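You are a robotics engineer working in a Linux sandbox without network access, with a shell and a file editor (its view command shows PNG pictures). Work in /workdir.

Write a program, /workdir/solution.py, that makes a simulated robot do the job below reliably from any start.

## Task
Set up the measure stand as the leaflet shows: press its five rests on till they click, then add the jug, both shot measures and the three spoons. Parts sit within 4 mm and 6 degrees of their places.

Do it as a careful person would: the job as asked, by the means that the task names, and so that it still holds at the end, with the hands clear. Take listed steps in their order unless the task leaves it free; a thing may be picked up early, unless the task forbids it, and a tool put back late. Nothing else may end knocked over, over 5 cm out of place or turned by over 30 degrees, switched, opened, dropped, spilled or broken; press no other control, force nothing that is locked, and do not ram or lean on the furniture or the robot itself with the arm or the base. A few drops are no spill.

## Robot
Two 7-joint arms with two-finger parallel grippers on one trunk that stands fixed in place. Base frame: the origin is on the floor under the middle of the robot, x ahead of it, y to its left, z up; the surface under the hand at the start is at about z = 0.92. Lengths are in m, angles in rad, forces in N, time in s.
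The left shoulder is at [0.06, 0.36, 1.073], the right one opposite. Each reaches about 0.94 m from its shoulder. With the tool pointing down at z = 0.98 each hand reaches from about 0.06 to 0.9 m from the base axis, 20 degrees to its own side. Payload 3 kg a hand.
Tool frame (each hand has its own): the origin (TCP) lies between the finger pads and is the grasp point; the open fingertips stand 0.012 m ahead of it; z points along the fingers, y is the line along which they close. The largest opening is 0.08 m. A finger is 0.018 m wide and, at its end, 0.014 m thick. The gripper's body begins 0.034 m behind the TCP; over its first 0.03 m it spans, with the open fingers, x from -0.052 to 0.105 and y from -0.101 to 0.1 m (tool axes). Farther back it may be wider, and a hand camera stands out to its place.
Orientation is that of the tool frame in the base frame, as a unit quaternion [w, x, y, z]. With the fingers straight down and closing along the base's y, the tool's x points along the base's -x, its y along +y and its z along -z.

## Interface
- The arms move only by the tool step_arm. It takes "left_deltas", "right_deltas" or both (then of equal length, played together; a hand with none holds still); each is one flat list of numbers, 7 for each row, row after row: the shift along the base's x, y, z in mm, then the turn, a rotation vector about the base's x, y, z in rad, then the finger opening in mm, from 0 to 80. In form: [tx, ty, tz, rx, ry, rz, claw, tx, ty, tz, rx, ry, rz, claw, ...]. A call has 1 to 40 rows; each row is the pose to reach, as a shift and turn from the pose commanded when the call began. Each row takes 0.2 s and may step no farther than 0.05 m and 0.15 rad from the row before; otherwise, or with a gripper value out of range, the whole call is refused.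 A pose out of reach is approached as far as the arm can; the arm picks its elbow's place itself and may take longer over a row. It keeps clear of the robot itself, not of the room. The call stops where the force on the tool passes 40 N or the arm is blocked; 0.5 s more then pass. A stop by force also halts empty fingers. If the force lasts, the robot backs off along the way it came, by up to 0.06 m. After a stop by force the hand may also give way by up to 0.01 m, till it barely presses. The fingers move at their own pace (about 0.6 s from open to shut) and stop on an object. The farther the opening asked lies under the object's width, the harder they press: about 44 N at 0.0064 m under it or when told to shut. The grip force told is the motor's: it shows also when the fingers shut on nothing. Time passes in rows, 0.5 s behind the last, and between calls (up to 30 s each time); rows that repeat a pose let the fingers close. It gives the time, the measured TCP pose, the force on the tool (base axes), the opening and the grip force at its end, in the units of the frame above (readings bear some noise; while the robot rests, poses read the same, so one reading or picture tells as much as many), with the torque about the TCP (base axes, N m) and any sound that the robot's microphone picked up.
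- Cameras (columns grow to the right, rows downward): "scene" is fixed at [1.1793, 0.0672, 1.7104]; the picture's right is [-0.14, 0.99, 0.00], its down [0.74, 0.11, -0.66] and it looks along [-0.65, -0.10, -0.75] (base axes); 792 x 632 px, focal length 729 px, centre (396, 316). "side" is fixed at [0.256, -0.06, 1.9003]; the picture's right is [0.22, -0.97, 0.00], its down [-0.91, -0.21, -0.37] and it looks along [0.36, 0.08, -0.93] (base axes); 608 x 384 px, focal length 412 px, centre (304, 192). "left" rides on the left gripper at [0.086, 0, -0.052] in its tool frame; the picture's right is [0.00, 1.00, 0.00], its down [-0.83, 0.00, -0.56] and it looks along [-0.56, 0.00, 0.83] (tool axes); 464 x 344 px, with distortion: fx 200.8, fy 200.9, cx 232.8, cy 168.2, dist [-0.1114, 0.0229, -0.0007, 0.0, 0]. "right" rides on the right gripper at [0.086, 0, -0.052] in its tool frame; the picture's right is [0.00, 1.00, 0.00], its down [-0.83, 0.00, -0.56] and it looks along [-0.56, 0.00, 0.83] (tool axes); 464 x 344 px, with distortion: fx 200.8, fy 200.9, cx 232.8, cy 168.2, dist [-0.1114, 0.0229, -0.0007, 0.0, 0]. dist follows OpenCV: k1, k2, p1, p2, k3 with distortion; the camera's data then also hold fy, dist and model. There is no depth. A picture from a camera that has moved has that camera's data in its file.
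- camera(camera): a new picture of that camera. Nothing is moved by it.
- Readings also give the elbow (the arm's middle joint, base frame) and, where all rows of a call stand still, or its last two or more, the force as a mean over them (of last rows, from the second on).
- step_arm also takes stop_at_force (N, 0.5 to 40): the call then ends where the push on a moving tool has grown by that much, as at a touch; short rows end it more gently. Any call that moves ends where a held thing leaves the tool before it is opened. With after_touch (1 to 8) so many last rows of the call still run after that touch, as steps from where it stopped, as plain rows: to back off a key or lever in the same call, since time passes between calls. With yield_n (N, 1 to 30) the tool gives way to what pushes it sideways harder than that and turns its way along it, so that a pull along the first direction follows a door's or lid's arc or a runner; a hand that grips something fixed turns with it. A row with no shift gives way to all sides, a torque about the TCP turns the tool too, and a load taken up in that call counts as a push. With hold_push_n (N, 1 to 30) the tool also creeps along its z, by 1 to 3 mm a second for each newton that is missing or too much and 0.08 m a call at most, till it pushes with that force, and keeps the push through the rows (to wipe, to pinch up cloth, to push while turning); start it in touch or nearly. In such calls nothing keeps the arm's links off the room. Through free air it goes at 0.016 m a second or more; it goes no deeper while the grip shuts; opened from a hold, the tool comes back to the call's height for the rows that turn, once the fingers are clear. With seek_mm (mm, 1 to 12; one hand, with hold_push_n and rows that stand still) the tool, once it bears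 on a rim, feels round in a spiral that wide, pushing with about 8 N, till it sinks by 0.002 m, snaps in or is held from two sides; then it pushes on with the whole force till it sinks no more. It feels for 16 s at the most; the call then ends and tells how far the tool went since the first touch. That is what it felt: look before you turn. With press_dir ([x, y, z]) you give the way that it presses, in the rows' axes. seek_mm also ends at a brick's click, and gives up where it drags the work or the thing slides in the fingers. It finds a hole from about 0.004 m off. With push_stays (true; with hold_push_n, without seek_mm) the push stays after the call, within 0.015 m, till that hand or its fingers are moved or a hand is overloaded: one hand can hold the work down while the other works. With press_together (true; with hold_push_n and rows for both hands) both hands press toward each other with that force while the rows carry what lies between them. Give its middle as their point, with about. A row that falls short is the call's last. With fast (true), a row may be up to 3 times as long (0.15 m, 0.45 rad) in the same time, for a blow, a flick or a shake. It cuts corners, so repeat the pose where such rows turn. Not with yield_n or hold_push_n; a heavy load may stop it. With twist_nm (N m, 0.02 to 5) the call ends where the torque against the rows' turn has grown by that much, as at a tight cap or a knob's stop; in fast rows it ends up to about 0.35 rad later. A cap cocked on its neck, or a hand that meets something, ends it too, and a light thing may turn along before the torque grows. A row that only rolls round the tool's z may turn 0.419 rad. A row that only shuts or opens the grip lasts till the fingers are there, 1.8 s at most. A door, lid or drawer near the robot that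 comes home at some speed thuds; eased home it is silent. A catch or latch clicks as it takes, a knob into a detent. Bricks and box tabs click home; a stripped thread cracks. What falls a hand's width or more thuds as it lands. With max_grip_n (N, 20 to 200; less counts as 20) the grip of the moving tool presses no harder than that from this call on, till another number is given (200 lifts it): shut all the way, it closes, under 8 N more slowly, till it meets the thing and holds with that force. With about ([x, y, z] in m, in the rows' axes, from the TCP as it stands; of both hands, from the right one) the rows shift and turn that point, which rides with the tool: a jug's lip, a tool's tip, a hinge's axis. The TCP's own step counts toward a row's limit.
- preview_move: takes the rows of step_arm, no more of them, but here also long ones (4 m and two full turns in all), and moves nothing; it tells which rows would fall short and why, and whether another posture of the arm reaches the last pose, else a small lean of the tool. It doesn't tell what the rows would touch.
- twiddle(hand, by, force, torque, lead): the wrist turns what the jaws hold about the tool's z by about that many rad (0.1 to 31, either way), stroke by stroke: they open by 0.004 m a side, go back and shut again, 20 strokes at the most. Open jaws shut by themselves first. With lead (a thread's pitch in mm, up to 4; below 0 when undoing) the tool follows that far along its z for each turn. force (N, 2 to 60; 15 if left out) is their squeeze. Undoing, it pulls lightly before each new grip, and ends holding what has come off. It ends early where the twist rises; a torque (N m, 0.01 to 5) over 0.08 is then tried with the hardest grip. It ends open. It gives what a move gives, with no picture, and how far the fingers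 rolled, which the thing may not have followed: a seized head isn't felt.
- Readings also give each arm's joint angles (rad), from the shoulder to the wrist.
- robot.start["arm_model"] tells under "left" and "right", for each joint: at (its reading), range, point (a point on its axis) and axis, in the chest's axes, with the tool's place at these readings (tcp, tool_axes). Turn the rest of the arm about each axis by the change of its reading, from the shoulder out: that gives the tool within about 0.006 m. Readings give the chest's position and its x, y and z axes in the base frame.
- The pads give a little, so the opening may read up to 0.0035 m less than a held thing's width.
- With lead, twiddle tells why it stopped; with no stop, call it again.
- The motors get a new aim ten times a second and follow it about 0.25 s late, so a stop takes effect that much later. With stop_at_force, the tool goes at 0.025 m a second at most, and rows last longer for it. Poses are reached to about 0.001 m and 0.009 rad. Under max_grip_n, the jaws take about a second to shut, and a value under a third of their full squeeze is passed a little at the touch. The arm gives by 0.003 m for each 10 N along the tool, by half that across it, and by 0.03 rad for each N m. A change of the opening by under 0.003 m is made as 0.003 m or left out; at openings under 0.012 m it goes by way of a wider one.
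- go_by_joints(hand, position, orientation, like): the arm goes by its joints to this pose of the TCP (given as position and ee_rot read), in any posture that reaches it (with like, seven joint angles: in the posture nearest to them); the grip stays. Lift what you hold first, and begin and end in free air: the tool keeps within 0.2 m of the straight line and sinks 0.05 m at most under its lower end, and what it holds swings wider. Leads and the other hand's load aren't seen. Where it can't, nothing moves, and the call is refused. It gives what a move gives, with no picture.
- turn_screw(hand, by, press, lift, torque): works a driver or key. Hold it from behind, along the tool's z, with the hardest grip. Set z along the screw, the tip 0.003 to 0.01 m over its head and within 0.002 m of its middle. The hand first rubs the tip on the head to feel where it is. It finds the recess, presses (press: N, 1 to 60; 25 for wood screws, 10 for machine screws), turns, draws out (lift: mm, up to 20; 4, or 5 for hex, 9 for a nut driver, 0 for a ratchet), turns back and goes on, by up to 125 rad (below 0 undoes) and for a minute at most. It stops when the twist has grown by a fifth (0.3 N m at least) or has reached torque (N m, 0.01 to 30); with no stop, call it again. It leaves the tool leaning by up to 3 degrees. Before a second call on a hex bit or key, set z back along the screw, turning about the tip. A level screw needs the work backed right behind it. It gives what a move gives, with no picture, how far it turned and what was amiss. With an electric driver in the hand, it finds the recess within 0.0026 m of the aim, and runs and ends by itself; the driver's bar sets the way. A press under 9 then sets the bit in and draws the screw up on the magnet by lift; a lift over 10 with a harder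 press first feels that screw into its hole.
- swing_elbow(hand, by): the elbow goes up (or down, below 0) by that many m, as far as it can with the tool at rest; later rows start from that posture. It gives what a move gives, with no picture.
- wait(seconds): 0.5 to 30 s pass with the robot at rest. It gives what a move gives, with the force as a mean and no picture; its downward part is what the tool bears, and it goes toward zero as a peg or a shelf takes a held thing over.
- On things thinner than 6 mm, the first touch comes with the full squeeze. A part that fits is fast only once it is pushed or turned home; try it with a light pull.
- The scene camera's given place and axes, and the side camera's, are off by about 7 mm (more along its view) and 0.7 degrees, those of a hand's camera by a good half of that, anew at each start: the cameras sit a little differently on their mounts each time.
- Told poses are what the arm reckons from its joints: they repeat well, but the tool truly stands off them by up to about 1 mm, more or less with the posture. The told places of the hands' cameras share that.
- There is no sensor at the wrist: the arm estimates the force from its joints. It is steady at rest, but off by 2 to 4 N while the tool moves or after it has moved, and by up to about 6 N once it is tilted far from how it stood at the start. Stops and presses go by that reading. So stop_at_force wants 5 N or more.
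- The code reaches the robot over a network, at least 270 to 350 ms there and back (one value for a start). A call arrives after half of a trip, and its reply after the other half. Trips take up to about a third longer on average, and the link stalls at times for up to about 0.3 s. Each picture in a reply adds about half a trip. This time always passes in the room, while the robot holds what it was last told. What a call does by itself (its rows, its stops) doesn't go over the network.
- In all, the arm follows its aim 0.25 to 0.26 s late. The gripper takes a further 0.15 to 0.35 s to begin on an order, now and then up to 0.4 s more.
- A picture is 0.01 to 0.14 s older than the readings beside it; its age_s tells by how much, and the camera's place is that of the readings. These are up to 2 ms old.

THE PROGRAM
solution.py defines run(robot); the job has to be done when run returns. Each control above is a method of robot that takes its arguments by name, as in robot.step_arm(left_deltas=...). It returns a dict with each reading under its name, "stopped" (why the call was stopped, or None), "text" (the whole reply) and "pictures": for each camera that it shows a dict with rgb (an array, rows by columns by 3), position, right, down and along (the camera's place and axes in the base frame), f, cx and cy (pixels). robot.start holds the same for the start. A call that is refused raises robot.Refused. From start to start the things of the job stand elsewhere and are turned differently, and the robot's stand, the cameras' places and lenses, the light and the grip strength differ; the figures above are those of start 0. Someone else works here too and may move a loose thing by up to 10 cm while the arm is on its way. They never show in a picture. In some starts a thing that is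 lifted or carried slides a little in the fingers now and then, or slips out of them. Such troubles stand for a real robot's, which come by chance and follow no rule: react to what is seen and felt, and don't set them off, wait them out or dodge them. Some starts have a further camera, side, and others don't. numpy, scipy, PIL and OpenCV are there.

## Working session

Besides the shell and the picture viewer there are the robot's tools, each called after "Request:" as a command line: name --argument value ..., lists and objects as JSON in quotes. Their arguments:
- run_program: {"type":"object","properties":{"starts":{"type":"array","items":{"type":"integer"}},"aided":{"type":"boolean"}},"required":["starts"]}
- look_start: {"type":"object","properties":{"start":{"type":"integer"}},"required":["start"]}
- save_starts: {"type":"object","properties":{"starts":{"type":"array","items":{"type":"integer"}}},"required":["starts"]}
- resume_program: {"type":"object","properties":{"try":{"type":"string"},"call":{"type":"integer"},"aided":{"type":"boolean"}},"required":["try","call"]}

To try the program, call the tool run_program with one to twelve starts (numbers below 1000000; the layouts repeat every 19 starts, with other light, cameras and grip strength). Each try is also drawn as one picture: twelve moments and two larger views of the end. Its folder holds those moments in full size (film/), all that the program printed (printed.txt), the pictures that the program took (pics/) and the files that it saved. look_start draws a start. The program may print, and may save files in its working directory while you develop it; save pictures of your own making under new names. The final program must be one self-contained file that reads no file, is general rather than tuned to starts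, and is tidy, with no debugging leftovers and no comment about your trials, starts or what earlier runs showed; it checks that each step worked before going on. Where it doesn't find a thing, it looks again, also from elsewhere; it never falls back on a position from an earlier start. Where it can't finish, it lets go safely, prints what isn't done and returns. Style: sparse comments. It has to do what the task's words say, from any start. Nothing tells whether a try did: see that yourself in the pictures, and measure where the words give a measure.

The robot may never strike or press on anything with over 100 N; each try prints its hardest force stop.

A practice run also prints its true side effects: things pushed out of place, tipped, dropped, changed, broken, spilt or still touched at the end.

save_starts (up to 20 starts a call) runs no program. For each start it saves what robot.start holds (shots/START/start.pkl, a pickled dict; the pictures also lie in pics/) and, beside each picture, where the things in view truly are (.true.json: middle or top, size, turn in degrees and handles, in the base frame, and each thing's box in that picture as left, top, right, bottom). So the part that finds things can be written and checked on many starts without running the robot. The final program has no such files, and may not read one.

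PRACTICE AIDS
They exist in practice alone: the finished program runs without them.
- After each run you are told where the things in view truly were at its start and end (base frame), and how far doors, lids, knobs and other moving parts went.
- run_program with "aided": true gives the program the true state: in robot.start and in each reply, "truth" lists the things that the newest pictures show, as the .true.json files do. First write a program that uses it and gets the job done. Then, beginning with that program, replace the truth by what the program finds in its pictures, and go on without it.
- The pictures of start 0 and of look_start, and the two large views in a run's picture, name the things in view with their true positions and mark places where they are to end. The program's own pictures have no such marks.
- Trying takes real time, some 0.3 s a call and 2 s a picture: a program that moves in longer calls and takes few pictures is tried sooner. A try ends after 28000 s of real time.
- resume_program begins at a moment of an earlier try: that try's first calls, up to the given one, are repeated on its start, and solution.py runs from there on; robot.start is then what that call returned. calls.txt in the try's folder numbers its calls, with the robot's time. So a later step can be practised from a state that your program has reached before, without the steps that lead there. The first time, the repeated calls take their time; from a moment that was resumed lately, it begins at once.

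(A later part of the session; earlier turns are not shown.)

```bash
cd /workdir && cat src/g_parts.py src/h_plan.py
```

```text
# ---------------------------------------------------------------- parts

@dataclasses.dataclass
class Mark:
    """A circle that shows within a window, more clearly than least, only while a part's upper (or lower) end is up."""
    ring: np.ndarray
    window: np.ndarray
    least: float
    upper: bool

    def tells_upright(self, pose, views):
        """The pose is that of the part if it were upright."""
        found = count = 0
        for view in views:
            contour = Contour(Shape([self.ring]), pose, view, 1.5)
            contour.keep(pick(view.cover([apply(pose, self.window)]), contour.uv))
            if len(contour.uv) > 3:
                gap, strength = contour.search(view, 2)
                found, count = found + (strength * np.exp(-(gap / 2) ** 2)).sum(), count + len(gap)
        return (found / (count + 10) > self.least) == self.upper


class Part:
    """One thing to put on the stand.

    symmetry is how many yaws look alike (0 for round things). lies are the turns in which it usually
    rests, the right one first, and odd_lies those that a fall may add; sides masks the directions that
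    are up in the wrong lies. It settles when let go with a lean of up to basins (degrees: the right way
    up, on a side). Its core, as a rule its first solid, is round or nearly so about the axis.
    """

    def __init__(self, name, shape, place, symmetry, grips, lies, odd_lies, sides, basins,
                 clicks=False, axis=Z, mark=None, core=None):
        self.name, self.shape, self.symmetry, self.grips = name, shape, symmetry, grips
        self.clicks, self.mark = clicks, mark
        self.place, self.sides, self.basins, self.axis = shift(np.array(place) * MM), sides, np.array(basins) * DEG, axis
        self.lies, self.odd_lies = ([self.laid(lie, shape.pivot) for lie in group] for group in (lies, odd_lies))
        self.core = core or (Shape(shape.solids[:1], shape.wires, shape.colour) if axis is Z else shape)
        self.skin = np.vstack([skin(solid, 0.005) for solid in shape.bulk])
        self.least = 0.42 if shape.colour == "glitter" else 0.5
        self.distinctness = 2 * shape.radius + 0.2 * bool(shape.colour)
        self.pose = self.last_pose = None
        self.done, self.fell, self.tamped, self.seen_by = False, False, False, []
        self.steps = self.searches = self.slides = self.asides = self.checked = 0

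    def possible_lies(self):
        return self.lies + self.odd_lies * self.fell

    def laid(self, orientation, point, shape=None):
        """The part so turned, with this point over the origin and its lowest point at height 0."""
        point, corners = apply(orientation, point), apply(orientation, (shape or self.shape).corners)
        return shift(-point[0], -point[1], -corners[:, 2].min()) @ orientation

    def spins(self, symmetry=1):
        period = 2 * np.pi / symmetry
        return np.linspace(0, period, int(period * self.shape.radius / 0.005) + 1, endpoint=False)

    def yaws(self, lie):
        if abs(lie[2, 2]) < 0.9999:
            return self.spins()
        return self.spins(self.symmetry) if self.symmetry else [0.0]

    def middle(self, pose=None):
        return apply(self.pose if pose is None else pose, self.shape.middle)

    def solids(self, pose=None):
        return [apply(self.pose if pose is None else pose, solid) for solid in self.shape.bulk]

    def likenesses(self):
        return [turn(Z * yaw) for yaw in np.linspace(0, 2 * np.pi, self.symmetry or 24, endpoint=False)]

    def astray(self, pose, stand):
        """How far a pose is from the part's place: (distance, angle). Heights are seen less well and count half."""
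        places = [stand @ self.place @ likeness for likeness in self.likenesses()]
        place = min(places, key=lambda other: distance(other, pose)[1])
        angle = distance(place, pose)[1] if self.symmetry else tilt_of(inv(place) @ pose)
        return np.linalg.norm((self.middle(pose) - self.middle(place)) * [1, 1, 0.5]), angle

    def in_place(self, pose, stand, allowance=1.0):
        gone, turned = self.astray(pose, stand)
        return gone < 2.8 * MM * allowance and turned < 4.5 * DEG * allowance and not self.may_be_rolled(pose)

    def may_be_rolled(self, pose):
        """A rod's roll hardly shows, and it rights itself only on the table."""
        return self.axis is Y and self.fell and pose[2, 3] > TABLE + 0.016

    def load(self, hold, width):
        """The held part and the fingers, as points in the tool frame."""
        return np.vstack([apply(inv(hold), self.skin), finger_points(width)])

    def clear_of_palm(self, holds):
        x, y, z = np.moveaxis((self.skin[::4] - holds[:, None, :3, 3]) @ holds[:, :3, :3] / MM, -1, 0)
        return (z > np.select([np.abs(x) < 36, (x > -56) & (np.abs(y) < 22)], [-32, -43], -95)).all(1)

    def refine(self, pose, views):
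        """The (agreement, pose) that fitting leads to."""
        loose = self.clicks or self.fell
        free = 15 if loose else 0.12 / self.shape.radius
        pose = fit(self.shape, pose, views, spread((free, free, 10), (5, 5, 4 if loose else 2)),
                   (7, 5, 4, 3, 2, 1.5, 1.5), self.shape.colour if self.shape.colour == "dark" else None)
        return agreement(self.shape, pose, views), pose

    def shows_in(self, view, share):
        uv = view.project(apply(self.pose, self.skin[::7]))
        return np.linalg.norm(view.pose[:3, 3] - self.middle()) < 0.25 and pick(view.clear, uv).mean() > share

    def seems_gone(self, view):
        pose = fit(self.shape, self.pose, [view], spread((0.3, 0.3, 3), (3, 3, 0.3)), (6, 4, 3, 2, 1.5))
        there = agreement(self.shape, pose, [view]) > 0.25 and np.linalg.norm(self.middle(pose) - self.middle()) < 5 * MM
        return self.shows_in(view, 0.45) and not there

    def slid(self, view):
        """The held part's pose if it has slid down in the fingers or swung between them, else None."""
        def settled(pose):
            pose = fit(self.shape, pose, [view], spread(2, 1.2), (5, 4, 3, 2, 1.5),
                       self.shape.colour if self.shape.colour == "dark" else None)
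            return agreement(self.shape, pose, [view]), pose

        closing, pivot = view.tool[:3, 1], apply(view.tool, Z * 0.006)
        down = unit(np.cross(closing, np.cross(closing, Z)))
        slides = np.array([down * a + np.cross(closing, down) * b for a in range(-2, 5, 2) for b in range(-4, 5, 2)]) * MM
        step = min(0.004 / self.shape.radius, 0.12)
        poses = [turn(closing * angle, pivot) @ shift(down * depth) @ self.pose
                 for depth in (0, 0.007, 0.014, 0.021) for angle in np.arange(-12, 13) * step]
        unmoved = settled(self.pose)
        moved = max((settled(pose) for _, pose in sweep(self.shape, poses, [view], slides)[:5]), key=first)
        gone, turned = np.linalg.norm(self.middle(moved[1]) - self.middle()), distance(moved[1], self.pose)[1]
        if moved[0] > max(unmoved[0] + 0.12, 0.38) and (gone > 5.5 * MM or turned > 12 * DEG):
            return moved[1]
        return None

    def polish(self, found, views):
        """Tries other leans and heights than those found."""
        lean = min(0.009 / self.shape.radius, 0.3)
        for _ in range(3):
            middle = self.middle(found[1])
            changes = [turn(axis * angle, middle) for axis in found[1][:3, :3].T for angle in (lean, -lean)]
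            changes += [shift(Z * 0.004), shift(-Z * 0.003), np.eye(4)]
            other = max((self.refine(change @ found[1], views) for change in changes), key=first)
            gain, found = other[0] - found[0], max(found, other, key=first)
            if gain < 0.02:
                break
        return found

    def around(self, spot, views, ground, radius, close=False):
        """The best (agreement, pose) near a spot, in any lie and yaw."""
        levels, starts = ground.levels(spot, 0.024, 0.022), []
        slides = disc(radius, max(2 * MM, radius / 8), levels - levels[0])
        for lie in self.possible_lies():
            poses = [shift(*spot[:2], TABLE + levels[0]) @ turn(Z * yaw) @ lie for yaw in self.yaws(lie)]
            starts += sweep(self.shape, poses, views, slides)[:1 + 2 * close]
        best = max(starts, key=first)[0]
        found = max((self.refine(pose, views) for score, pose in starts if score >= min(0.6 * best, best)), key=first)
        if self.clicks and (close or 0.3 < found[0] < 0.7):
            found = self.polish(found, views)
        return found if ground.height(self.middle(found[1])) < 0.028 else (0, found[1])

    def tumbled(self, guess, views, space, radius):
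        """The best (agreement, pose) near a guess, for a part that may lie on other things any way up."""
        core, along = self.core, guess[:3, :3] @ self.axis
        ways = directions(min(0.01 / core.radius, 0.4))
        if self.shape.colour == "dark":
            ways = ways[ways[:, 2] > 0]
        if self.axis is not Z:
            ways = ways[(np.abs(ways[:, 2]) < 0.028 / core.radius) & (ways @ along > np.cos(0.06 / core.radius))]
        turns = [self.laid(swing(along, way) @ guess, core.middle, core) for way in ways]
        starts = []
        for tile in apply(guess, core.middle) + disc(radius, 0.021):
            levels = space.levels(tile, core.radius, 0.05)
            poses = [shift(*tile[:2], TABLE + levels[0]) @ pose for pose in turns]
            starts += sweep(core, poses, views, disc(0.012, 0.003, levels - levels[0]))[:2]
        found = []
        for _, pose in sorted(starts, key=first, reverse=True)[:14]:
            pose = fit(core, pose, views, spread(15, 4), (6, 4, 3, 2))
            if self.symmetry:
                spins = {2: self.spins(), 1: np.array([0, 0.5, -0.5]), 0: np.arange(12) * np.pi / 6}[self.axis.argmax()]
                spun = [pose @ turn(self.axis * angle, core.middle) for angle in spins]
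                pose = sweep(self.shape, spun, views, disc(0.002, 0.002, (-0.002, 0, 0.002)))[0][1]
            found.append(self.refine(pose, views))
        return max((self.polish(one, views) for one in sorted(found, key=first)[-3:]), key=first)

    def locate(self, views, ground, space):
        """The best (agreement, pose) close to where the part is thought to be."""
        found = self.refine(self.pose, views)
        if found[0] < 0.75 or self.clicks:
            found = max(found, self.around(apply(self.pose, self.shape.pivot), views, ground, 0.012, True), key=first)
        if found[0] < 0.7 and self.fell:
            found = max(found, self.tumbled(found[1], views, space, 0), key=first)
        if self.fell and self.odd_lies:
            found = self.right_way_round(found, views, ground, space)
        return self.on_its_rim(found, ground)

    def face_down(self, pose):
        return self.name in ("tablespoon", "teaspoon") and pose[2, 2] < -0.9

    def on_its_rim(self, found, ground):
        """Levels a spoon that lies face down on the ground. Its dome mirrors that and shows little outline."""
        score, pose = found
        rim = apply(pose, self.shape.pivot)
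        floor = TABLE + ground.height(rim)
        if not self.face_down(pose) or abs(rim[2] - floor) > 6 * MM:
            return found
        pose = turn(pose[:3, 1] * np.arctan(pose[2, 0] / pose[2, 2]), rim) @ pose
        return score + 0.12, shift(Z * (floor - apply(pose, self.core.corners)[:, 2].min())) @ pose

    def right_way_round(self, found, views, ground, space):
        """Decides between a pose and its upturned twin, whose outline is much the same."""
        def plausibility(one):
            points = apply(one[1], self.core.corners)
            return one[0] - 0.2 * ramp(space.room(points, 1), 0.004, 0.012) - 0.2 * ramp(-ground.room(points, 0), 0.004, 0.012)

        twins = [found, self.refine(found[1] @ turn(Y * np.pi, self.shape.pivot if self.symmetry else self.shape.middle), views)]
        if self.mark and abs(found[1][2, 2]) > 0.8:
            over, upright = sorted(twins, key=lambda one: one[1][2, 2])
            sunk = ground.room(apply(upright[1], self.core.corners), 0) < -7 * MM
            return upright if self.mark.tells_upright(upright[1], views) and not sunk else over
        return max(twins, key=plausibility if self.symmetry else lambda one: one[1][:3, 2] @ self.pose[:3, 2])

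    def sightings(self, views, ground):
        """Where in the views the part may be, as (agreement, pose)."""
        if self.clicks:
            score = cv2.GaussianBlur(colour_map(views, self.shape.colour, TABLE + 0.02), (0, 0), 2.5)
            seeds, radius = peaks(score * (ground.heights < 0.028), 0.028, 0.4, 8), 0.022
        else:
            score = np.max([outline_map(self.shape, lie, views) for lie in self.possible_lies()], 0)
            if self.shape.colour == "glitter":
                score *= cv2.GaussianBlur(colour_map(views, "glitter", TABLE + 0.01), (0, 0), 3)
            seeds, radius = peaks(score * ground.open, 0.02, 0.06, 6), 0.006
        return [self.on_its_rim(self.around(seed, nearest_views(views, seed), ground, radius), ground) for seed in seeds]


def nearest_views(views, point, count=3):
    """The views that show this point best."""
    def cost(view):
        near = point + np.vstack([circle(20, 0, n=6), circle(20, 30, n=6)])
        return np.linalg.norm(view.pose[:3, 3] - point) + 1 - pick(view.clear, view.project(near)).mean()

    return sorted(views, key=cost)[:count]


class Grips:
    """A family of tool poses in a part's frame, with their costs (sizes in mm and degrees).

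    Each seat is a point, the way in and the line of closing; the pads' deepest corner goes past
    the point by the bite. Only exact grips hold a part well enough to put it in its place. The
    fingers come from straight above, to the grip itself or to one that is shifted by the lead.
    """

    def __init__(self, seats, width, opening, bites, pitches, rolls=(0,), cost=0.0, exact=True, lead=(0, 0, 0)):
        self.width, self.opening, self.exact, self.lead = width * MM, opening * MM, exact, np.array(lead) * MM
        frames = []
        for point, way_in, closing in seats:
            frames.append(shift(np.array(point) * MM))
            frames[-1][:3, :3] = np.c_[np.cross(closing, way_in), closing, way_in]
        holds, costs = [], []
        for (rank, bite), pitch, roll, flip in itertools.product(enumerate(bites), pitches, rolls, (0, np.pi)):
            tip = 12 * np.cos(pitch * DEG) + 9 * abs(np.sin(pitch * DEG))
            holds.append(turn(X * roll * DEG) @ shift(Z * (bite - tip) * MM) @ turn(Y * pitch * DEG) @ turn(Z * flip))
            costs.append(cost + 0.8 * rank + abs(roll) / 10 + abs(pitch) / 60)
        self.poses = (np.array(frames)[:, None] @ np.array(holds)).reshape(-1, 4, 4)
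        self.costs = np.tile(costs, len(frames))


def both_ways(*angles):
    return sorted({sign * angle for angle in angles for sign in (1, -1)}, key=abs)


def round_grips(up, diameter, height, bites):
    """Grips from the upper end of a round part; up is the vertical in the part's frame."""
< truncated lines 270-342 >
....5), (0,), both_ways(0, 15), abs(along) / 15, False)
              for along in (5, -20, 30, -45, 60)]
    return found + [Grips([((0, 135.8, 0) + top * 12.8, -top, Y)], 2, 14, (8.5,), both_ways(15, 28, 35), cost=2, exact=False)]


def jug_grips(up):
    """Pinches of the wall's fourteen flats, clear of the handle and the spout; a lying jug also by its handle."""
    wall = [turn(Z * flat * np.pi / 7) @ shift(47.2, 0, 108) @ turn(Y * 6.5 * DEG) for flat in (-2, -1, 0, 1, 2, 5, 6, 7, 8, 9)]
    seats = [(w[:3, 3], -w[:3, 2], w[:3, 0]) for w in wall]
    found = [Grips(seats[1:-1], 2.5, 20, (24,), both_ways(0, 12), lead=Z * 26)]
    if up[2] < 0.95:
        found.append(Grips(seats, 2.5, 30, (24, 20), both_ways(0, 14, 22, 28), exact=False, lead=Z * 32))
    if up[2] < 0.5:
        found += loose_grips(up, [(0, 74, 99), (0, 70, 27.4)], Z, 11.8, (8, 5), cost=2)
    return found


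def make_parts():
    """The parts in the leaflet's order."""
    upright, side, over = np.eye(4), turn(X * np.pi / 2), turn(Y * np.pi)
    toppled = [turn(X * 83.1 * DEG) @ turn(Z * roll * DEG) for roll in (115, -115)]

    def fork(peg):
        lies = [upright] + [side @ turn(Z * roll * DEG) for roll in (0, 45, 90, 135)]
        return Part("fork rest", fork_shape(), (*peg, STAND_TOP), 2, fork_grips, lies, [], X + Y, (4, 15), True)

    def cup(name, peg, radius, height, bites):
        return Part(name, cup_shape(radius, height), (*peg, STAND_TOP), 0, cup_grips(2 * radius, height, bites),
                    [upright, turn(X * 22 * DEG), side], [over], X + Y, (35, 10), True,
                    mark=Mark(circle(3.3, height), circle(radius - 2.2, height), 0.17, False))

    def spoon(name, peg, radius, depth, length, height, dip):
        shape = spoon_shape(radius, depth, length)
        dome = shape.pivot + (shape.pivot - shape.solids[0]) * (1 - 2 / radius)
        return Part(name, shape, (*peg, height), 1, spoon_grips(radius, depth), [turn(-X * dip * DEG)], [over], Z, (88, 0),
                    mark=Mark(circle(radius - 0.3, depth), dome, 0.44, True))

    def measure(name, height, bites, basins, floor, upper):
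        return Part(name, measure_shape(height), (*RINGS[name][:2], STAND_TOP), 0, cup_grips(36.7, height, bites),
                    [upright], [side], X + Y, basins, mark=Mark(circle(17.6, floor), circle(16.1, height), 0.17, upper))

    return [
        fork(PEGS[0]),
        fork(PEGS[1]),
        Part("handle rest", handle_rest_shape(), (14, -75, STAND_TOP), 2, handle_rest_grips,
             [upright, side], [over], Y, (4, 55), True, X),
        cup("small cup", PEGS[5], 16.4, 21, (16, 12, 9)),
        cup("large cup", PEGS[4], 21.4, 18, (13.5, 10.5, 8)),
        spoon("tablespoon", PEGS[4], 19.9, 21, 89.8, 23.3, 12.4),
        spoon("teaspoon", PEGS[5], 13.9, 14, 83.8, 30.2, 9.1),
        Part("bar spoon", bar_spoon_shape(), (-52, -1, 40.1), 1, bar_spoon_grips,
             [turn(X * 1.4 * DEG)], [], X + Z, (88, 0), axis=Y),
        measure("single measure", 26.3, (15, 12), (30, 20), 1, True),
        measure("double measure", 76.3, (26, 18), (8, 45), 51.8, False),
        Part("jug", jug_shape(), (*RINGS["jug"][:2], STAND_TOP), 1, jug_grips, [upright], toppled, X + Y + Z, (10, 0),
             core=Shape([circle(51, 108)], [loop(circle(48.6, 108), Z, -1)], "dark", [circle(38, 0)])),
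    ]


# ---------------------------------------------------------------- planning

@dataclasses.dataclass
class Plan:
    """A hold is the tool's pose in the part's frame. The part is let go at the goal and settles at
    the outcome; with no goal it is only shoved there. The lead is a shift of the tool in its own frame."""
    cost: float
    part: Part
    arm: Arm
    hold: np.ndarray
    width: float
    opening: float
    goal: np.ndarray
    outcome: np.ndarray
    final: bool = False
    lead: tuple = (0, 0, 0)


def cheapest(plans):
    return sorted(plans, key=lambda plan: plan.cost)


class Planner:
    """Finds ways to bring a part nearer to its place, among the things in a space.

    arms are (arm, penalty) pairs; nothing is put down near the points to avoid.
    """

    def __init__(self, space, stand, board, arms, avoid=()):
        self.space, self.stand, self.board, self.arms, self.avoid = space, stand, board, arms, avoid

    def hindrance(self, arm, poses, gaps, steepest):
        """What speaks against each of these tool poses; infinite where it cannot be taken."""
        lean, twist = tilt_of(poses @ DOWN), np.abs(arm.twist(poses))
        cost = 2 * lean + twist / 4 + 4 * np.maximum(twist - 2.2, 0) + 12 * np.maximum(arm.stretch(poses) - 0.88, 0)
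        cost += 15 * np.maximum(0.42 - arm.elbow_room(poses), 0)
        cost[~arm.reaches(poses) | (lean > steepest * DEG) | (twist > 2.7) | (arm.elbow_room(poses) < 0.34)] = np.inf
        cost[self.space.room(arm.wrist(poses)[:, None], 25) < 0.075] = np.inf
        failures = sum((np.linalg.norm((poses - bad)[:, :3, 3], axis=1) < 0.012)
                       & (np.linalg.norm((poses - bad)[:, :3, :3], axis=(1, 2)) < 0.3) for bad in arm.shunned)
        cost += np.where(failures < 3, 1.5 * failures, np.inf)
        fingers = np.vstack([finger_points(gap) for gap in gaps])
        for points, steps in ((fingers, ((2, 1.6, 1), (1, 1.4, 2), (0, 1.2, 3), (0, 0, np.inf))),
                              (BODY, ((4, 5, 1), (2, 3, np.inf)))):
            doubtful = np.flatnonzero(np.isfinite(cost))
            for margin, room, penalty in steps:
                if len(doubtful):
                    doubtful = doubtful[self.space.room_at(poses[doubtful], points, margin) < room * MM]
                    cost[doubtful] += penalty
        return cost

    def holds(self, part, pose, families):
        """Those of these grips that can be taken, as plans without a goal, best first."""
        found = []
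        for grips, (arm, penalty) in itertools.product(families, self.arms):
            costs = np.max([self.hindrance(arm, pose @ shift(lead) @ grips.poses, (grips.width, grips.opening), 60)
                            for lead in {(0, 0, 0), tuple(grips.lead)}], 0) + grips.costs + penalty
            free = np.flatnonzero(costs < np.inf)
            found += [Plan(costs[i], part, arm, grips.poses[i], grips.width, grips.opening, None, pose,
                           lead=grips.lead @ grips.poses[i][:3, :3]) for i in free[part.clear_of_palm(grips.poses[free])]]
        return cheapest(found)

    def picks(self, part, pose, exact=False):
        return self.holds(part, pose, [grips for grips in part.grips(pose[2, :3]) if grips.exact or not exact])

    def tamps(self, part, pose):
        """Ways to bring the fingertips just over a rest's top."""
        top = (0, 0, part.shape.corners[:, 2].max() / MM)
        return self.holds(part, pose, [Grips([(top, -Z, X)], 14, 14, (-5,), (0,))])

    def best_goals(self, picks, goals_for, steepest, final):
        """The best plan for each of the best few outcomes; on the table, one for each spot and sixth of a turn."""
        found, wanted = {}, 1 if final else 5
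        for plan in picks[:600]:
            if len(found) >= wanted and plan.cost > cheapest(found.values())[wanted - 1].cost:
                break
            for goals, outcomes, extra in goals_for(plan.hold):
                costs = plan.cost + extra + self.hindrance(plan.arm, goals @ plan.hold, (plan.width, plan.opening), steepest)
                for i in np.flatnonzero(costs < np.inf):
                    kind = 0 if final else i // 4
                    if kind not in found or costs[i] < found[kind].cost:
                        found[kind] = dataclasses.replace(plan, cost=costs[i], goal=goals[i], outcome=outcomes[i], final=final)
        return cheapest(found.values())

    def finals(self, part, pose):
        """Transfers straight to the part's place."""
        goals = self.stand @ part.place @ np.array(part.likenesses())

        def goals_for(hold):
            yield goals, goals, np.abs(yaw_of(goals @ hold @ DOWN)) / 2

        picks = [] if part.may_be_rolled(pose) else self.picks(part, pose, True)
        return self.best_goals(picks, goals_for, 22 if part.clicks else 35, True)

    def free_spots(self, part, pose):
        """Roomy spots on the table near the part, which both hands reach if possible."""
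        free = cv2.distanceTransform((self.space.heights == 0).astype(np.uint8), cv2.DIST_L2, 5) * CELL
        spots = apply(self.stand, [(x, y, 0) for x in np.arange(-0.36, -0.1, 0.02) for y in np.arange(-0.3, 0.45, 0.02)])
        room = np.minimum(free[cell(spots)], apply(inv(self.stand), spots)[:, 0] - FRONT_EDGE) - min(part.shape.radius, 0.1)
        cost = np.linalg.norm(spots - part.middle(pose), axis=1) * 6 + np.maximum(0.09 - room, 0) * 60
        for arm, _ in self.arms:
            reach = np.linalg.norm((spots - arm.shoulder)[:, :2], axis=1)
            cost += np.maximum(reach - 0.68, 0) * 20 + np.maximum(0.4 - reach, 0) * 30
        for point in self.avoid:
            cost += np.maximum(0.2 - np.linalg.norm(spots - point, axis=1), 0) * 60
        cost[room < 0.02] = np.inf
        chosen = []
        for i in np.argsort(cost):
            if cost[i] < np.inf and len(chosen) < 4 and all(np.linalg.norm(spots[i] - s) > 0.07 for s in chosen):
                chosen.append(spots[i])
        return chosen

    def to_table(self, part, pose, picks, up, basin):
        """Transfers to a free spot, where the part settles with this direction of it up."""
        spots = self.free_spots(part, pose)
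        if not spots:
            return []
        level = swing(pose[:3, :3] @ up, Z) @ pose
        leans = np.unique(np.minimum(np.array([0, 0.5, 0.85, 1]) * basin, np.arccos(np.clip(up @ pose[2, :3], -1, 1))))
        yaws = wrap(np.arange(24) * np.pi / 12)
        places = np.array([shift(spot) @ turn(Z * yaw) for spot in spots for yaw in yaws])
        extra = np.array([rank + abs(yaw) / 3 for rank in range(len(spots)) for yaw in yaws])
        outcomes = places @ part.laid(level, part.shape.middle)

        def goals_for(hold):
            axis = unit(np.cross((level @ hold)[:3, 2], -Z))
            options = []
            for lean in leans:
                rest = part.laid(turn(axis * lean) @ level, part.shape.middle)
                tool, tilt = rest @ hold, tilt_of(rest @ hold @ DOWN)
                drop = max(0.004 - apply(tool, BODY)[:, 2].min(), 0)
                if tilt < 74 * DEG and drop < 0.001 + 0.025 * (lean > 1):
                    options.append((2 * tilt + 5 * lean ** 2 + 100 * drop, lean, drop, shift(Z * drop) @ rest))
            for _, lean, drop, rest in sorted(options, key=first)[:2]:
                yield places @ rest, outcomes, extra + 5 * lean ** 2 + 100 * drop

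        return self.best_goals(picks, goals_for, 75, False)

    def stand_ups(self, part, pose, picks=None):
        return self.to_table(part, pose, picks or self.picks(part, pose), part.lies[0][2, :3], part.basins[0])

    def lay_downs(self, part, pose, picks=None):
        """Transfers to a free spot that leave a part which is not upright on its nearest side."""
        if pose[2, 2] > 0.8:
            return []
        ups = [pose[2, :3] * part.sides]
        if np.linalg.norm(ups[0]) < 0.3:
            ups = [way * part.sides for way in (X, -X, Y, -Y, -Z) if way @ part.sides]
        picks = picks or self.picks(part, pose)
        return cheapest(plan for up in ups for plan in self.to_table(part, pose, picks, unit(up), part.basins[1]))

    def perches(self, part, pose):
        """Transfers that lay a face-down spoon over a peg of the parts board, so that its handle juts out."""
        if not part.face_down(pose) or self.board is None:
            return []
        goals = np.array([self.board @ shift(0.003, y * MM, BOARD_TOP * MM) @ turn(Z * yaw * DEG) @ part.odd_lies[0]
                          for y in BOARD_PEGS for yaw in (90, 75, 105, 60)])
        goals = goals[self.space.room_at(goals, part.skin, 2) > -5 * MM]
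        return self.best_goals(self.picks(part, pose), lambda hold: [(goals, goals, 0)], 40, False)

    def moves(self, part, pose, picks=None):
        """Transfers to a free spot, however the part comes to lie there."""
        picks = picks or self.picks(part, pose)
        return (self.stand_ups(part, pose, picks) or self.lay_downs(part, pose, picks)
                or self.to_table(part, pose, picks, pose[2, :3], 0))

    def shoves(self, part, pose, rough=False):
        """Pushes with one finger that bring the part clear of what it lies against; rough ones merely stir it."""
        found, points, middle = [], apply(pose, part.skin), part.middle(pose)
        points[:, 2] += max(TABLE - points[:, 2].min(), 0)
        for angle in np.arange(24) * np.pi / 12:
            way, side = turn(Z * angle)[:3, :2].T
            along, outcome = (points - middle) @ way, shift(way * 0.02) @ pose
            opening = np.ptp(along) + 0.008
            if opening > 0.08:
                continue
            caught = [np.mean(self.space.room((points + way * d)[:, None], 0) < -0.003) for d in (0, 0.006, 0.015, 0.025)]
            if rough:
                prospect = 10 * max(caught) + np.random.uniform(0, 2)
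            else:
                prospect = next((plan.cost for plan in self.picks(part, outcome)), np.inf) if max(caught) <= caught[0] else np.inf
            for (arm, penalty), aside, flip in itertools.product(self.arms * bool(prospect < np.inf), (0, 0.006, -0.006), (1, -1)):
                centre = middle + way * (along.min() + along.max()) / 2 + side * aside
                path = np.array([tool_pose(centre + way * d, angle + flip * np.pi / 2) for d in np.arange(5) * 0.006])
                room = min(self.space.room_at(path[:1] if rough else path, finger_points(opening), 1).min() - 0.002,
                           self.space.room_at(path, BODY, 3).min() - 0.004)
                start = shift(-Z * room) @ path[0]
                overlap = points[:, 2].max() - (start[2, 3] - 0.012)
                if overlap > 0.004 and arm.reaches(start) and abs(arm.twist(start)) < 2.5:
                    cost = penalty + abs(arm.twist(start)) / 4 + 50 * abs(aside) + 60 * opening - 200 * min(overlap, 0.01)
                    found.append(Plan(prospect + cost, part, arm, inv(pose) @ start, opening, opening, None, outcome))
        return cheapest(found)

    def stirs(self, part, pose):
        return self.shoves(part, pose, True)

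    def advances(self, part, pose):
        """The most direct step that is known to lead on, if there is one."""
        for plan in self.finals(part, pose):
            return [plan]
        for step, onward in ((self.stand_ups, self.finals), (self.lay_downs, self.stand_ups), (self.perches, self.stand_ups)):
            for plan in step(part, pose)[:14]:
                if onward(part, plan.outcome):
                    return [plan]
        return []
```

```bash
cd /workdir && cat src/i_bench.py
```

```text
# ---------------------------------------------------------------- looking

CLOSE_SIGHTS = np.array([(0.04, 0.045, 0.075), (0.04, -0.045, 0.075), (-0.03, 0, 0.075)])
STAND_SIGHTS = [tool_pose((-0.07, 0, 0.15), yaw) for yaw in (-1.3, 0, 1.3)] + [
    tool_pose((-0.03, 0.07, 0.11), 0, -0.35), tool_pose((-0.03, -0.05, 0.12), 0, 0, -0.3)]


class Bench:
    """What is known of the counter, and the moves and looks that keep it up to date."""

    def __init__(self, robot):
        self.rig = Rig(robot)
        self.arms = list(self.rig.arms.values())
        self.parts = make_parts()
        self.anchor = self.stand = self.board = None
        self.stand_lost, self.moves = False, 0

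    def known(self, *without):
        return [part for part in self.parts if part not in without and part.pose is not None]

    def furniture(self, stand=STAND_BULK, board=BOARD.bulk):
        placed = ((self.stand, stand), (self.board, board))
        return [apply(pose, solid) for pose, solids in placed if pose is not None for solid in solids]

    def solids(self, *without):
        return [solid for part in self.known(*without) for solid in part.solids()]

    def ground(self):
        return Space(self.anchor, self.furniture(STAND_BULK[:1], BOARD.solids))

    def space(self, *without):
        return Space(self.anchor, self.furniture() + self.solids(*without))

    def headroom(self):
        """The space for looking round: a part that has gone missing may stand anywhere."""
        tops = [part.shape.corners[:, 2].max() / MM for part in self.parts if part.last_pose is not None or part.searches]
        ghosts = [apply(self.anchor, box((-900, 900), (-900, 900), (STAND_TOP + top,))) for top in tops]
        return Space(self.anchor, self.furniture() + self.solids() + ghosts)

    def travel(self, arm, goal, space, opening=0.08, load=None):
        way = space.route(arm, arm.pose, goal, load)
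        stopped = distance(arm.pose, way[0])[0] > 2 * MM and arm.move(way[0], speed=0.025)["stopped"]
        if not stopped:
            arm.opening = opening
            stopped = arm.move(*way[1:], way[-1], goal)["stopped"]
        gone, turned = distance(arm.pose, goal)
        if stopped or gone > 0.01 or turned > 0.1:
            raise Trouble(stopped or f"the {arm.hand} arm fell short")

    def park(self, arm):
        if distance(arm.pose, arm.parking)[0] < 0.03:
            return
        if self.anchor is None:
            arm.move(arm.parking)
        else:
            self.travel(arm, arm.parking, self.headroom())

    def get_ready(self, arm, limit=1.4):
        """Parks the other arm; unwinds this one if its upper arm has rolled over."""
        self.park(next(other for other in self.arms if other is not arm))
        if abs(arm.reading("joint angles")[2]) > limit:
            self.park(arm)
            arm.unwind()

    def views_from(self, arm, poses):
        self.get_ready(arm)
        space, views = self.headroom(), []
        for pose in poses:
            try:
                self.travel(arm, space.above(pose), space)
            except Trouble as trouble:
                print(f"On the way to a viewpoint: {trouble}")
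            views.append(self.rig.look(arm.hand))
        return views

    def vantage(self, arm, point, sights, lean=0.0):
        """Tool poses at these offsets from a point, leant as far as the arm's reach asks; or None."""
        space, bearing = self.headroom(), np.arctan2(*(point - arm.shoulder)[1::-1])
        for yaw, pitch in ((0, lean), (0, 0), (bearing, -0.2), (bearing, -0.4), (bearing, -0.6), (bearing, 0.3)):
            poses = [space.above(shift(point) @ turn(Z * yaw) @ turn(Y * pitch) @ shift(sight) @ DOWN) for sight in sights]
            if arm.reaches(np.array(poses)).all():
                return poses
        return None

    def close_views(self, arm, point, scale):
        poses = self.vantage(arm, point, CLOSE_SIGHTS * scale + np.array([-0.086, 0, 0.052]) * (scale - 1))
        return self.views_from(arm, poses) if poses else []

    def unhidden(self, views, part):
        """The views less what taller parts in front of this one cover."""
        top = apply(part.pose, part.shape.corners)[:, 2].max()
        taller = [solid for solid in self.solids(part) if solid[:, 2].max() > top + 0.012]

        def nearer(eye):
            return [s for s in taller if np.linalg.norm(s.mean(0) - eye) < np.linalg.norm(part.middle() - eye)]

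        views = [view.without(nearer(view.pose[:3, 3])) for view in views]
        return self.unexplained(views, part) if part.fell else views

    def unexplained(self, views, part):
        """The views less the edges of the stand and of the other parts."""
        outlines = [(STAND, self.stand), *((other.shape, other.pose) for other in self.known(part))]
        return [view.without([], outlines, None if part.shape.colour == "brass" else "brass") for view in views]

    def nearest_arm(self, point):
        return min(self.arms, key=lambda arm: np.linalg.norm(point - arm.shoulder + Y * 0.05))

    def stand_views(self, arm):
        poses = [self.stand @ shift(Y * 0.03 * arm.side) @ sight for sight in STAND_SIGHTS]
        for pose in poses:
            while arm.stretch(pose) > 0.93:
                pose[:2, 3] += 0.01 * unit(arm.shoulder - pose[:3, 3])[:2]
        return self.views_from(arm, poses)

    def find_stand(self, arm, calibrate=False):
        self.get_ready(arm)
        for x, y in ((0.55, 0.08 * arm.side), (0.55, -0.1 * arm.side), (0.45, 0), (0.6, 0.2 * arm.side)):
            overview, settled = tool_pose([x, y, 1.18], 0, 0.1), self.anchor is not None
            if settled:
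                views = self.views_from(arm, [overview])
            else:
                arm.move(overview)
                views = [self.rig.look(arm.hand)]
            rough = find_slab(STAND, "walnut", views)
            if rough is None:
                continue
            self.move_stand(rough)
            self.anchor = self.anchor if settled else rough
            views += self.stand_views(arm)
            score, stand = fit_stand([view.without(self.solids()) for view in views], calibrate)
            if score > (0.6 if calibrate else 0.4):
                self.move_stand(stand)
                self.anchor, self.stand_lost = self.anchor if settled else stand, False
                return
            if calibrate:
                self.rig.mounts[arm.hand] = np.eye(4)
            self.anchor = self.anchor if settled else None
        raise Trouble("the stand is not to be seen")

    def move_stand(self, stand):
        for part in self.parts:
            if part.done:
                part.pose = stand @ inv(self.stand) @ part.pose
        self.stand = stand

    def follow_stand(self, views):
        """Refits the stand, which slides easily; tells whether it is still there."""
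        views = [view.without(self.solids()) for view in views]
        stand = fit(STAND, self.stand, views, spread((0.15, 0.15, 0.7), (2, 2, 0.7)), (7, 5, 3, 2, 1.5, 1.5), "dark")
        self.stand_lost = agreement(STAND, stand, views) < 0.35
        if not self.stand_lost:
            self.move_stand(stand)
        return not self.stand_lost

    def follow_board(self, views):
        if self.board is not None:
            outline, views = Shape(BOARD.solids, colour="beech"), [view.without(self.solids()) for view in views]
            board = fit(outline, self.board, views, spread((0.05, 0.05, 1), (2, 2, 0.2)), (6, 4, 3), "beech")
            if agreement(outline, board, views) > 0.35:
                self.board = board

    def survey(self, spots):
        """Views of these spots from high up."""
        views = []
        for arm in sorted(self.arms, key=lambda arm: -distance(arm.pose, arm.parking)[0]):
            poses = [self.vantage(arm, spot, [(0.02, 0, 0.19)], 0.15) for spot in spots if self.nearest_arm(spot) is arm]
            poses, tour = [pose[0] for pose in poses if pose], [arm.pose]
            while poses:
                tour.append(poses.pop(int(np.argmin([distance(tour[-1], pose)[0] for pose in poses]))))
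            if tour[1:]:
                views += self.views_from(arm, tour[1:])
        return views

    def overlaps(self, part, pose):
        """Whether a part at this pose would lie in something else."""
        return np.mean(self.space(part).room(apply(pose, part.skin)[:, None], 0) < -4 * MM) > 0.35

    def search(self, views, sure):
        """Gives missing parts the poses that fit the views best; those under sure get a close look."""
        ground, sightings = self.ground(), {}
        missing = [part for part in self.parts if part.pose is None and views]
        for part in missing:
            if part.name not in sightings:
                sightings[part.name] = part.sightings(self.unexplained(views, part) if part.fell else views, ground)
        ranked = [(score + part.distinctness, score, part, pose) for part in missing for score, pose in sightings[part.name]]
        for _, score, part, pose in sorted(ranked, key=first, reverse=True):
            if part.pose is None and score > 0.25 and not self.overlaps(part, pose):
                part.pose = pose
                if score < sure:
                    self.examine(part, self.nearest_arm(part.middle()), candidate=True)
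                if part.pose is not None and self.overlaps(part, part.pose):
                    part.pose, part.seen_by = None, []

    def spots(self, rows, start=-0.29):
        return [apply(self.anchor, [x, y, 0]) for x in rows for y in np.arange(start, 0.64, 0.14)]

    def take_stock(self):
        views = self.survey(self.spots((-0.19, 0.03)))
        self.board = find_slab(BOARD, "beech", views)
        self.search(views, 0.45)

    def rummage(self, part, spot):
        """Looks for a fallen part any way up, also on top of other things."""
        arm = self.nearest_arm(spot)
        views = self.unexplained(self.close_views(arm, spot + Z * 0.02, 1.3), part)
        if views:
            guess = shift(spot - part.middle(part.last_pose)) @ part.last_pose
            score, pose = part.tumbled(guess, views, self.space(), 0.05)
            if score > 0.3:
                part.pose = pose
                self.examine(part, arm, candidate=True)

    def find_missing(self, part):
        """Looks round where the part was last, then over the whole counter."""
        if part.last_pose is not None:
            spot = np.array([*part.middle(part.last_pose)[:2], TABLE])
            part.fell |= self.on_stand(spot) or part.searches > 0
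            spot[:2] += np.random.uniform(-0.03, 0.03, 2) * min(part.searches, 1)
            self.search(self.survey(list(spot + circle(65, 0, n=4))), 1)
            if part.pose is None and part.fell:
                self.rummage(part, spot)
        if part.pose is None:
            views = self.survey(self.spots((-0.33, -0.17, 0), np.random.uniform(-0.5, -0.36)))
            if self.follow_stand(views):
                self.search(views, 1)
        part.searches += part.pose is None

    def lose(self, part):
        part.last_pose, part.pose, part.seen_by, part.done = part.pose, None, [], False

    def on_stand(self, point):
        return bool(np.abs(apply(inv(self.stand), point)[:2] / (0.1, 0.2)).max() < 1)

    def examine(self, part, arm, candidate=False):
        """Looks at a part from close by; it counts as missing if it is not there."""
        scale = np.clip(part.shape.radius / 0.045, 1, 1.6) if part.shape.radius > 0.06 else 1.1
        views = self.close_views(arm, part.middle(), scale)
        if views and self.on_stand(part.middle()):
            self.follow_stand(views)
        ground = self.ground()
        score, pose = part.locate(self.unhidden(views, part), ground, self.space(part)) if views else (0, None)
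        if score >= part.least and (part.clicks or ground.open[cell(part.middle(pose))]):
            part.pose, part.seen_by, part.checked = pose, [*part.seen_by, arm], self.moves
            part.last_pose, part.searches = None, 0
            if part.clicks:
                self.follow_board(views)
            if not candidate:
                self.follow_neighbours(part, views)
        elif candidate:
            part.pose = None
        else:
            self.lose(part)

    def follow_neighbours(self, part, views):
        for other in self.known(part):
            if other.done and other.clicks:
                continue
            showing = [view for view in self.unhidden(views, other) if other.shows_in(view, 0.7)]
            if len(showing) > 1 and other.done:
                self.recheck(other, showing, 0.2, 2.2)
            elif len(showing) > 1:
                score, pose = other.refine(other.pose, showing)
                if score > other.least and not other.seen_by:
                    other.pose = pose
                elif score < 0.15:
                    self.lose(other)

    def recheck(self, part, views, least, allowance):
        """Takes a placed part up again if it no longer seems to be in its place."""
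        if part.checked < self.moves:
            score, pose = part.refine(part.pose, views)
            if score < least or not part.in_place(pose, self.stand, allowance):
                part.done, part.seen_by = False, []
```

```bash
cd /workdir && cat src/j_job.py
```

```text
# ---------------------------------------------------------------- handling

class Job(Bench):
    def planner(self, part, *without, avoid=()):
        """The arm that has just looked at the part is preferred."""
        arms = [(arm, 1.5 * (part.seen_by[-1:] not in ([], [arm]))) for arm in self.arms]
        return Planner(self.space(part, *without), self.stand, self.board, arms, avoid)

    def make_room(self, part, step):
        """Transfers that clear away something which keeps the part from this kind of step."""
        others = [other for other in self.known(part) if not (other.done and other.clicks) and other.asides < 2]
        if not step(self.planner(part, *others), part, part.pose):
            return []
        for other in sorted(others, key=lambda other: -np.linalg.norm(other.middle() - part.middle())):
            rest = [one for one in others if one is not other]
            if rest and step(self.planner(part, *rest), part, part.pose):
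                others = rest
        return cheapest(plan for other in others
                        for plan in self.planner(other, avoid=[part.middle(), other.middle()]).moves(other, other.pose))

    def choose(self, part):
        """The next step for a part, or for a neighbour that is in its way."""
        for step in (Planner.advances, Planner.moves, Planner.shoves, Planner.stirs):
            planner = self.planner(part, avoid=[part.middle()] * (step is Planner.moves))
            for plan in step(planner, part, part.pose) or self.make_room(part, step):
                return plan
        part.seen_by = []
        for arm in self.arms:
            arm.shunned.clear()
        raise Trouble("there is no room to take hold of it")

    def check_reach(self, plan):
        part, arm = plan.part, plan.arm
        grasp = part.pose @ plan.hold
        space = self.space()
        way = space.route(arm, arm.pose, space.above(grasp @ shift(plan.lead), 0.035))
        legs = [[*way[:-1:4], way[-1], grasp]]
        if plan.goal is not None:
            space, load, seat = self.space(part), part.load(plan.hold, plan.width), plan.goal @ plan.hold
            way = space.route(arm, grasp, space.above(seat, 0.012, load), load)
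            legs.append([*legs[0], *way[:-1:4], way[-1], seat])
        for leg in legs:
            if not arm.can_follow(leg):
                if abs(arm.reading("joint angles")[2]) < 0.7:
                    arm.shunned += [leg[-1]] * 3
                self.get_ready(arm, 0.7)
                raise Trouble(f"the {arm.hand} arm cannot go that way")

    def approach(self, plan):
        """Brings the open fingers down round the part, if it is still where it was seen."""
        part, arm = plan.part, plan.arm
        grasp, space = part.pose @ plan.hold, self.space()
        near = shift(Z * 0.008) @ grasp @ shift(plan.lead)
        hover = space.above(near, max(0.027 - np.linalg.norm(plan.lead), 0))
        part.seen_by, part.done = [], False
        self.travel(arm, hover, space, plan.opening)
        if part.seems_gone(*self.unhidden([self.rig.look(arm.hand)], part)):
            arm.shunned.append(grasp)
            raise Trouble("it is not where it was")
        self.moves += 1
        arm.settle(hover)
        if arm.touch(near, 8) < 3 * MM:
            arm.settle(near)
            if arm.touch(grasp, 8) < 2.5 * MM:
                return arm.settle(grasp)
            arm.move(near, speed=0.02)
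        arm.shunned.append(grasp)
        arm.move(hover, speed=0.02)
        raise Trouble("the fingers met something on the way down")

    def withdraw(self, plan, opening):
        arm = plan.arm
        arm.set_fingers(opening)
        out = arm.pose @ shift(plan.lead)
        arm.move(out, self.space().above(out, 0.02), speed=0.015)

    def tamp(self, part):
        """Pushes down on a rest that sits on its peg but may not be fast."""
        part.tamped = True
        for plan in self.planner(part).tamps(part, part.pose)[:1]:
            self.get_ready(plan.arm)
            self.approach(plan)
            plan.arm.touch(shift(-Z * 0.012) @ plan.arm.pose, 7)
            plan.arm.push(30)
            plan.arm.relax()
            self.withdraw(plan, plan.opening)

    def shove(self, plan):
        part, arm = plan.part, plan.arm
        way = unit(part.middle(plan.outcome) - part.middle())
        self.approach(plan)
        arm.touch(shift(way * 0.024) @ arm.pose, 8)
        part.pose = plan.outcome
        arm.move(shift(-way * 0.002) @ arm.pose)
        self.withdraw(plan, plan.opening)

    def transfer(self, plan):
        part, arm = plan.part, plan.arm
        self.approach(plan)
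        if part.face_down(part.pose) and plan.width > 0.02:
            # Only the very foot of a dome gives a hold.
            arm.touch(shift(-Z * 4 * MM) @ arm.pose, 6)
            plan.hold = inv(part.pose) @ arm.pose
        arm.set_fingers(0)
        if arm.empty or not plan.width - 4 * MM < arm.gap < max(plan.width + 4 * MM, plan.opening - 9 * MM):
            arm.shunned.append(arm.pose)
            self.withdraw(plan, plan.opening)
            raise Trouble("the fingers missed it")
        arm.loaded, part.tamped = True, False
        try:
            self.deliver(plan)
        except Trouble:
            part.fell = True
            self.put_aside(plan)
            raise
        finally:
            self.withdraw(plan, max(plan.opening * (not part.done), arm.gap + 0.009))

    def carry(self, plan):
        """Brings the held part over its goal."""
        part, arm = plan.part, plan.arm
        space, load = self.space(part), part.load(plan.hold, plan.width)
        self.travel(arm, space.above(plan.goal @ plan.hold, 0.012, load), space, 0, load)

    def check_hold(self, plan):
        """Makes sure that the part sits in the fingers as it was taken; gives the view."""
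        part, view = plan.part, self.rig.look(plan.arm.hand)
        part.pose = view.tool @ inv(plan.hold)
        pose = part.slid(view) if part.slides < 3 else None
        if pose is not None:
            plan.hold = inv(pose) @ view.tool
            part.slides += 1
            raise Trouble("it slid in the fingers")
        return view

    def deliver(self, plan):
        part, arm = plan.part, plan.arm
        self.carry(plan)
        view = self.check_hold(plan)
        if plan.final:
            place = inv(self.stand) @ plan.goal
            if not self.follow_stand([view]):
                raise Trouble("the stand is not where it was")
            plan.goal = plan.outcome = self.stand @ place
        seat = plan.goal @ plan.hold
        over = at_height(seat, arm.pose[2, 3])
        arm.move(over)
        arm.settle(over)
        if plan.final and part.clicks:
            self.press(plan, seat)
            part.done = True
        elif self.set_down(arm, seat) > (8 if part.name in RINGS else 5.5) * MM and plan.final:
            self.check_hold(plan)
            self.ease_in(plan, seat)
        part.pose = plan.outcome
        part.fell &= not plan.final

    def ease_in(self, plan, seat):
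        """Finds the way in for a part that has come down on the edge of its ring or notch."""
        arm = plan.arm
        if plan.part.name in RINGS:
            arm.push(8, seek_mm=4)
            return arm.relax()
        clear = arm.pose[2, 3] + 0.004
        for aside in (-2, 2, -3.5, 3.5, 0):
            beside = shift(self.stand[:3, 0] * aside * MM) @ seat
            arm.move(at_height(arm.pose, clear), at_height(beside, clear))
            arm.settle(at_height(beside, clear))
            if self.set_down(arm, beside) < 5 * MM:
                return

    def press(self, plan, seat):
        """Feels for the peg where the rest does not slide onto it, then pushes till it clicks."""
        arm, rig = plan.arm, self.rig
        rig.clicked = False
        for _ in range(2):
            short = arm.touch(seat, 7)
            if short > 4 * MM and not rig.clicked:
                self.check_hold(plan)
                if short > 0.013:
                    plan.hold = inv(plan.goal) @ shift(Z * (short - 0.004)) @ seat
                    raise Trouble("it touched down too soon")
                arm.push(12)
            if arm.pose[2, 3] > seat[2, 3] + 4 * MM and not rig.clicked:
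                arm.push(30, seek_mm=4)
            if not rig.clicked:
                arm.push(30)
            arm.relax()
            if not rig.clicked:
                arm.move(*[shift(-Z * 0.018) @ arm.pose] * 3, arm.pose, speed=0.002, stop_at_force=33)
                arm.relax()
            if rig.clicked:
                return
            over = at_height(seat, arm.pose[2, 3] + 0.014)
            arm.move(at_height(arm.pose, over[2, 3]), over)
            arm.settle(over)
        raise Trouble("it did not click")

    @staticmethod
    def set_down(arm, seat):
        return arm.touch(shift(-Z * 1.5 * MM) @ seat, 6)

    def put_aside(self, plan):
        """Sets a part that cannot go on down on the table; one that has fallen is lost."""
        part, arm = plan.part, plan.arm
        part.pose = arm.pose @ inv(plan.hold)
        if not arm.loaded:
            return self.lose(part)
        try:
            for aside in self.planner(part).moves(part, part.pose, [plan])[:1]:
                self.carry(aside)
                self.set_down(arm, aside.goal @ plan.hold)
                part.pose = aside.outcome
                return
        except Trouble as trouble:
            print(f"While putting the {part.name} aside: {trouble}")
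        part.pose = arm.pose @ inv(plan.hold)
        lowering = shift(Z * (TABLE - apply(part.pose, part.skin)[:, 2].min()))
        self.lose(part)
        if arm.loaded:
            self.set_down(arm, lowering @ arm.pose)

    def advance(self, part):
        """Does the next thing that the part needs."""
        unsought = [other for other in self.parts if other.pose is None and not other.searches]
        if self.stand_lost:
            self.find_stand(self.nearest_arm(self.stand[:3, 3]))
        elif unsought or part.pose is None:
            self.find_missing([*unsought, part][0])
        elif not part.seen_by:
            plans = not self.on_stand(part.middle()) and self.planner(part).advances(part, part.pose)
            self.examine(part, plans[0].arm if plans else self.nearest_arm(part.middle()))
        elif part.clicks and not part.tamped and part.in_place(part.pose, self.stand, 2.5):
            self.tamp(part)
        elif part.in_place(part.pose, self.stand, 1.4 if part.clicks else 1):
            part.done = True
        else:
            plan = self.choose(part)
            if plan.arm not in plan.part.seen_by:
                return self.examine(plan.part, plan.arm)
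            self.get_ready(plan.arm)
            self.check_reach(plan)
            if plan.goal is None:
                return self.shove(plan)
            self.transfer(plan)
            plan.part.asides += plan.part is not part
            if plan.final and not part.done:
                self.examine(part, plan.arm)

    def mind_pops(self):
        """A pop means that a rest near the hand has come loose."""
        for spot, part in itertools.product(self.rig.pops, self.parts):
            if part.clicks and part.done and np.linalg.norm(part.middle() - spot) < 0.09:
                part.done, part.tamped, part.seen_by = False, False, []
        self.rig.pops.clear()

    def inspect(self):
        arm = self.nearest_arm(self.stand[:3, 3])
        views = self.stand_views(arm)
        if not self.follow_stand(views):
            self.find_stand(arm)
            views = self.stand_views(arm)
        for part in self.parts:
            if not part.clicks:
                self.recheck(part, nearest_views(self.unhidden(views, part), part.middle(), 4), 0.35, 1.1)

    def work(self):
        for arm in self.arms:
            self.find_stand(arm, calibrate=True)
        self.take_stock()
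        inspected = None
        while True:
            part = next((part for part in self.parts if not part.done), None)
            if part is None and inspected == self.moves:
                return
            if part is None:
                inspected = self.moves
                self.inspect()
                continue
            part.steps += 1
            if part.searches > 3 or part.steps > 60:
                raise Trouble(f"the {part.name} " + ("is not to be found" if part.pose is None else "will not go in its place"))
            try:
                self.advance(part)
            except Trouble as trouble:
                print(f"The {part.name}: {trouble}")
            self.mind_pops()
            if part.done:
                for arm in self.arms:
                    arm.shunned.clear()
                for other in self.parts:
                    other.asides = 0


def run(robot):
    job = Job(robot)
    try:
        job.work()
    except Trouble as trouble:
        print(f"Stopped: {trouble}")
    for arm in job.arms:
        try:
            job.park(arm)
        except Trouble as trouble:
            print(f"While clearing the {arm.hand} hand: {trouble}")
    left = [part.name for part in job.parts if not part.done]
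    print("Not done: " + ", ".join(left) if left else "The stand is set up.")
```

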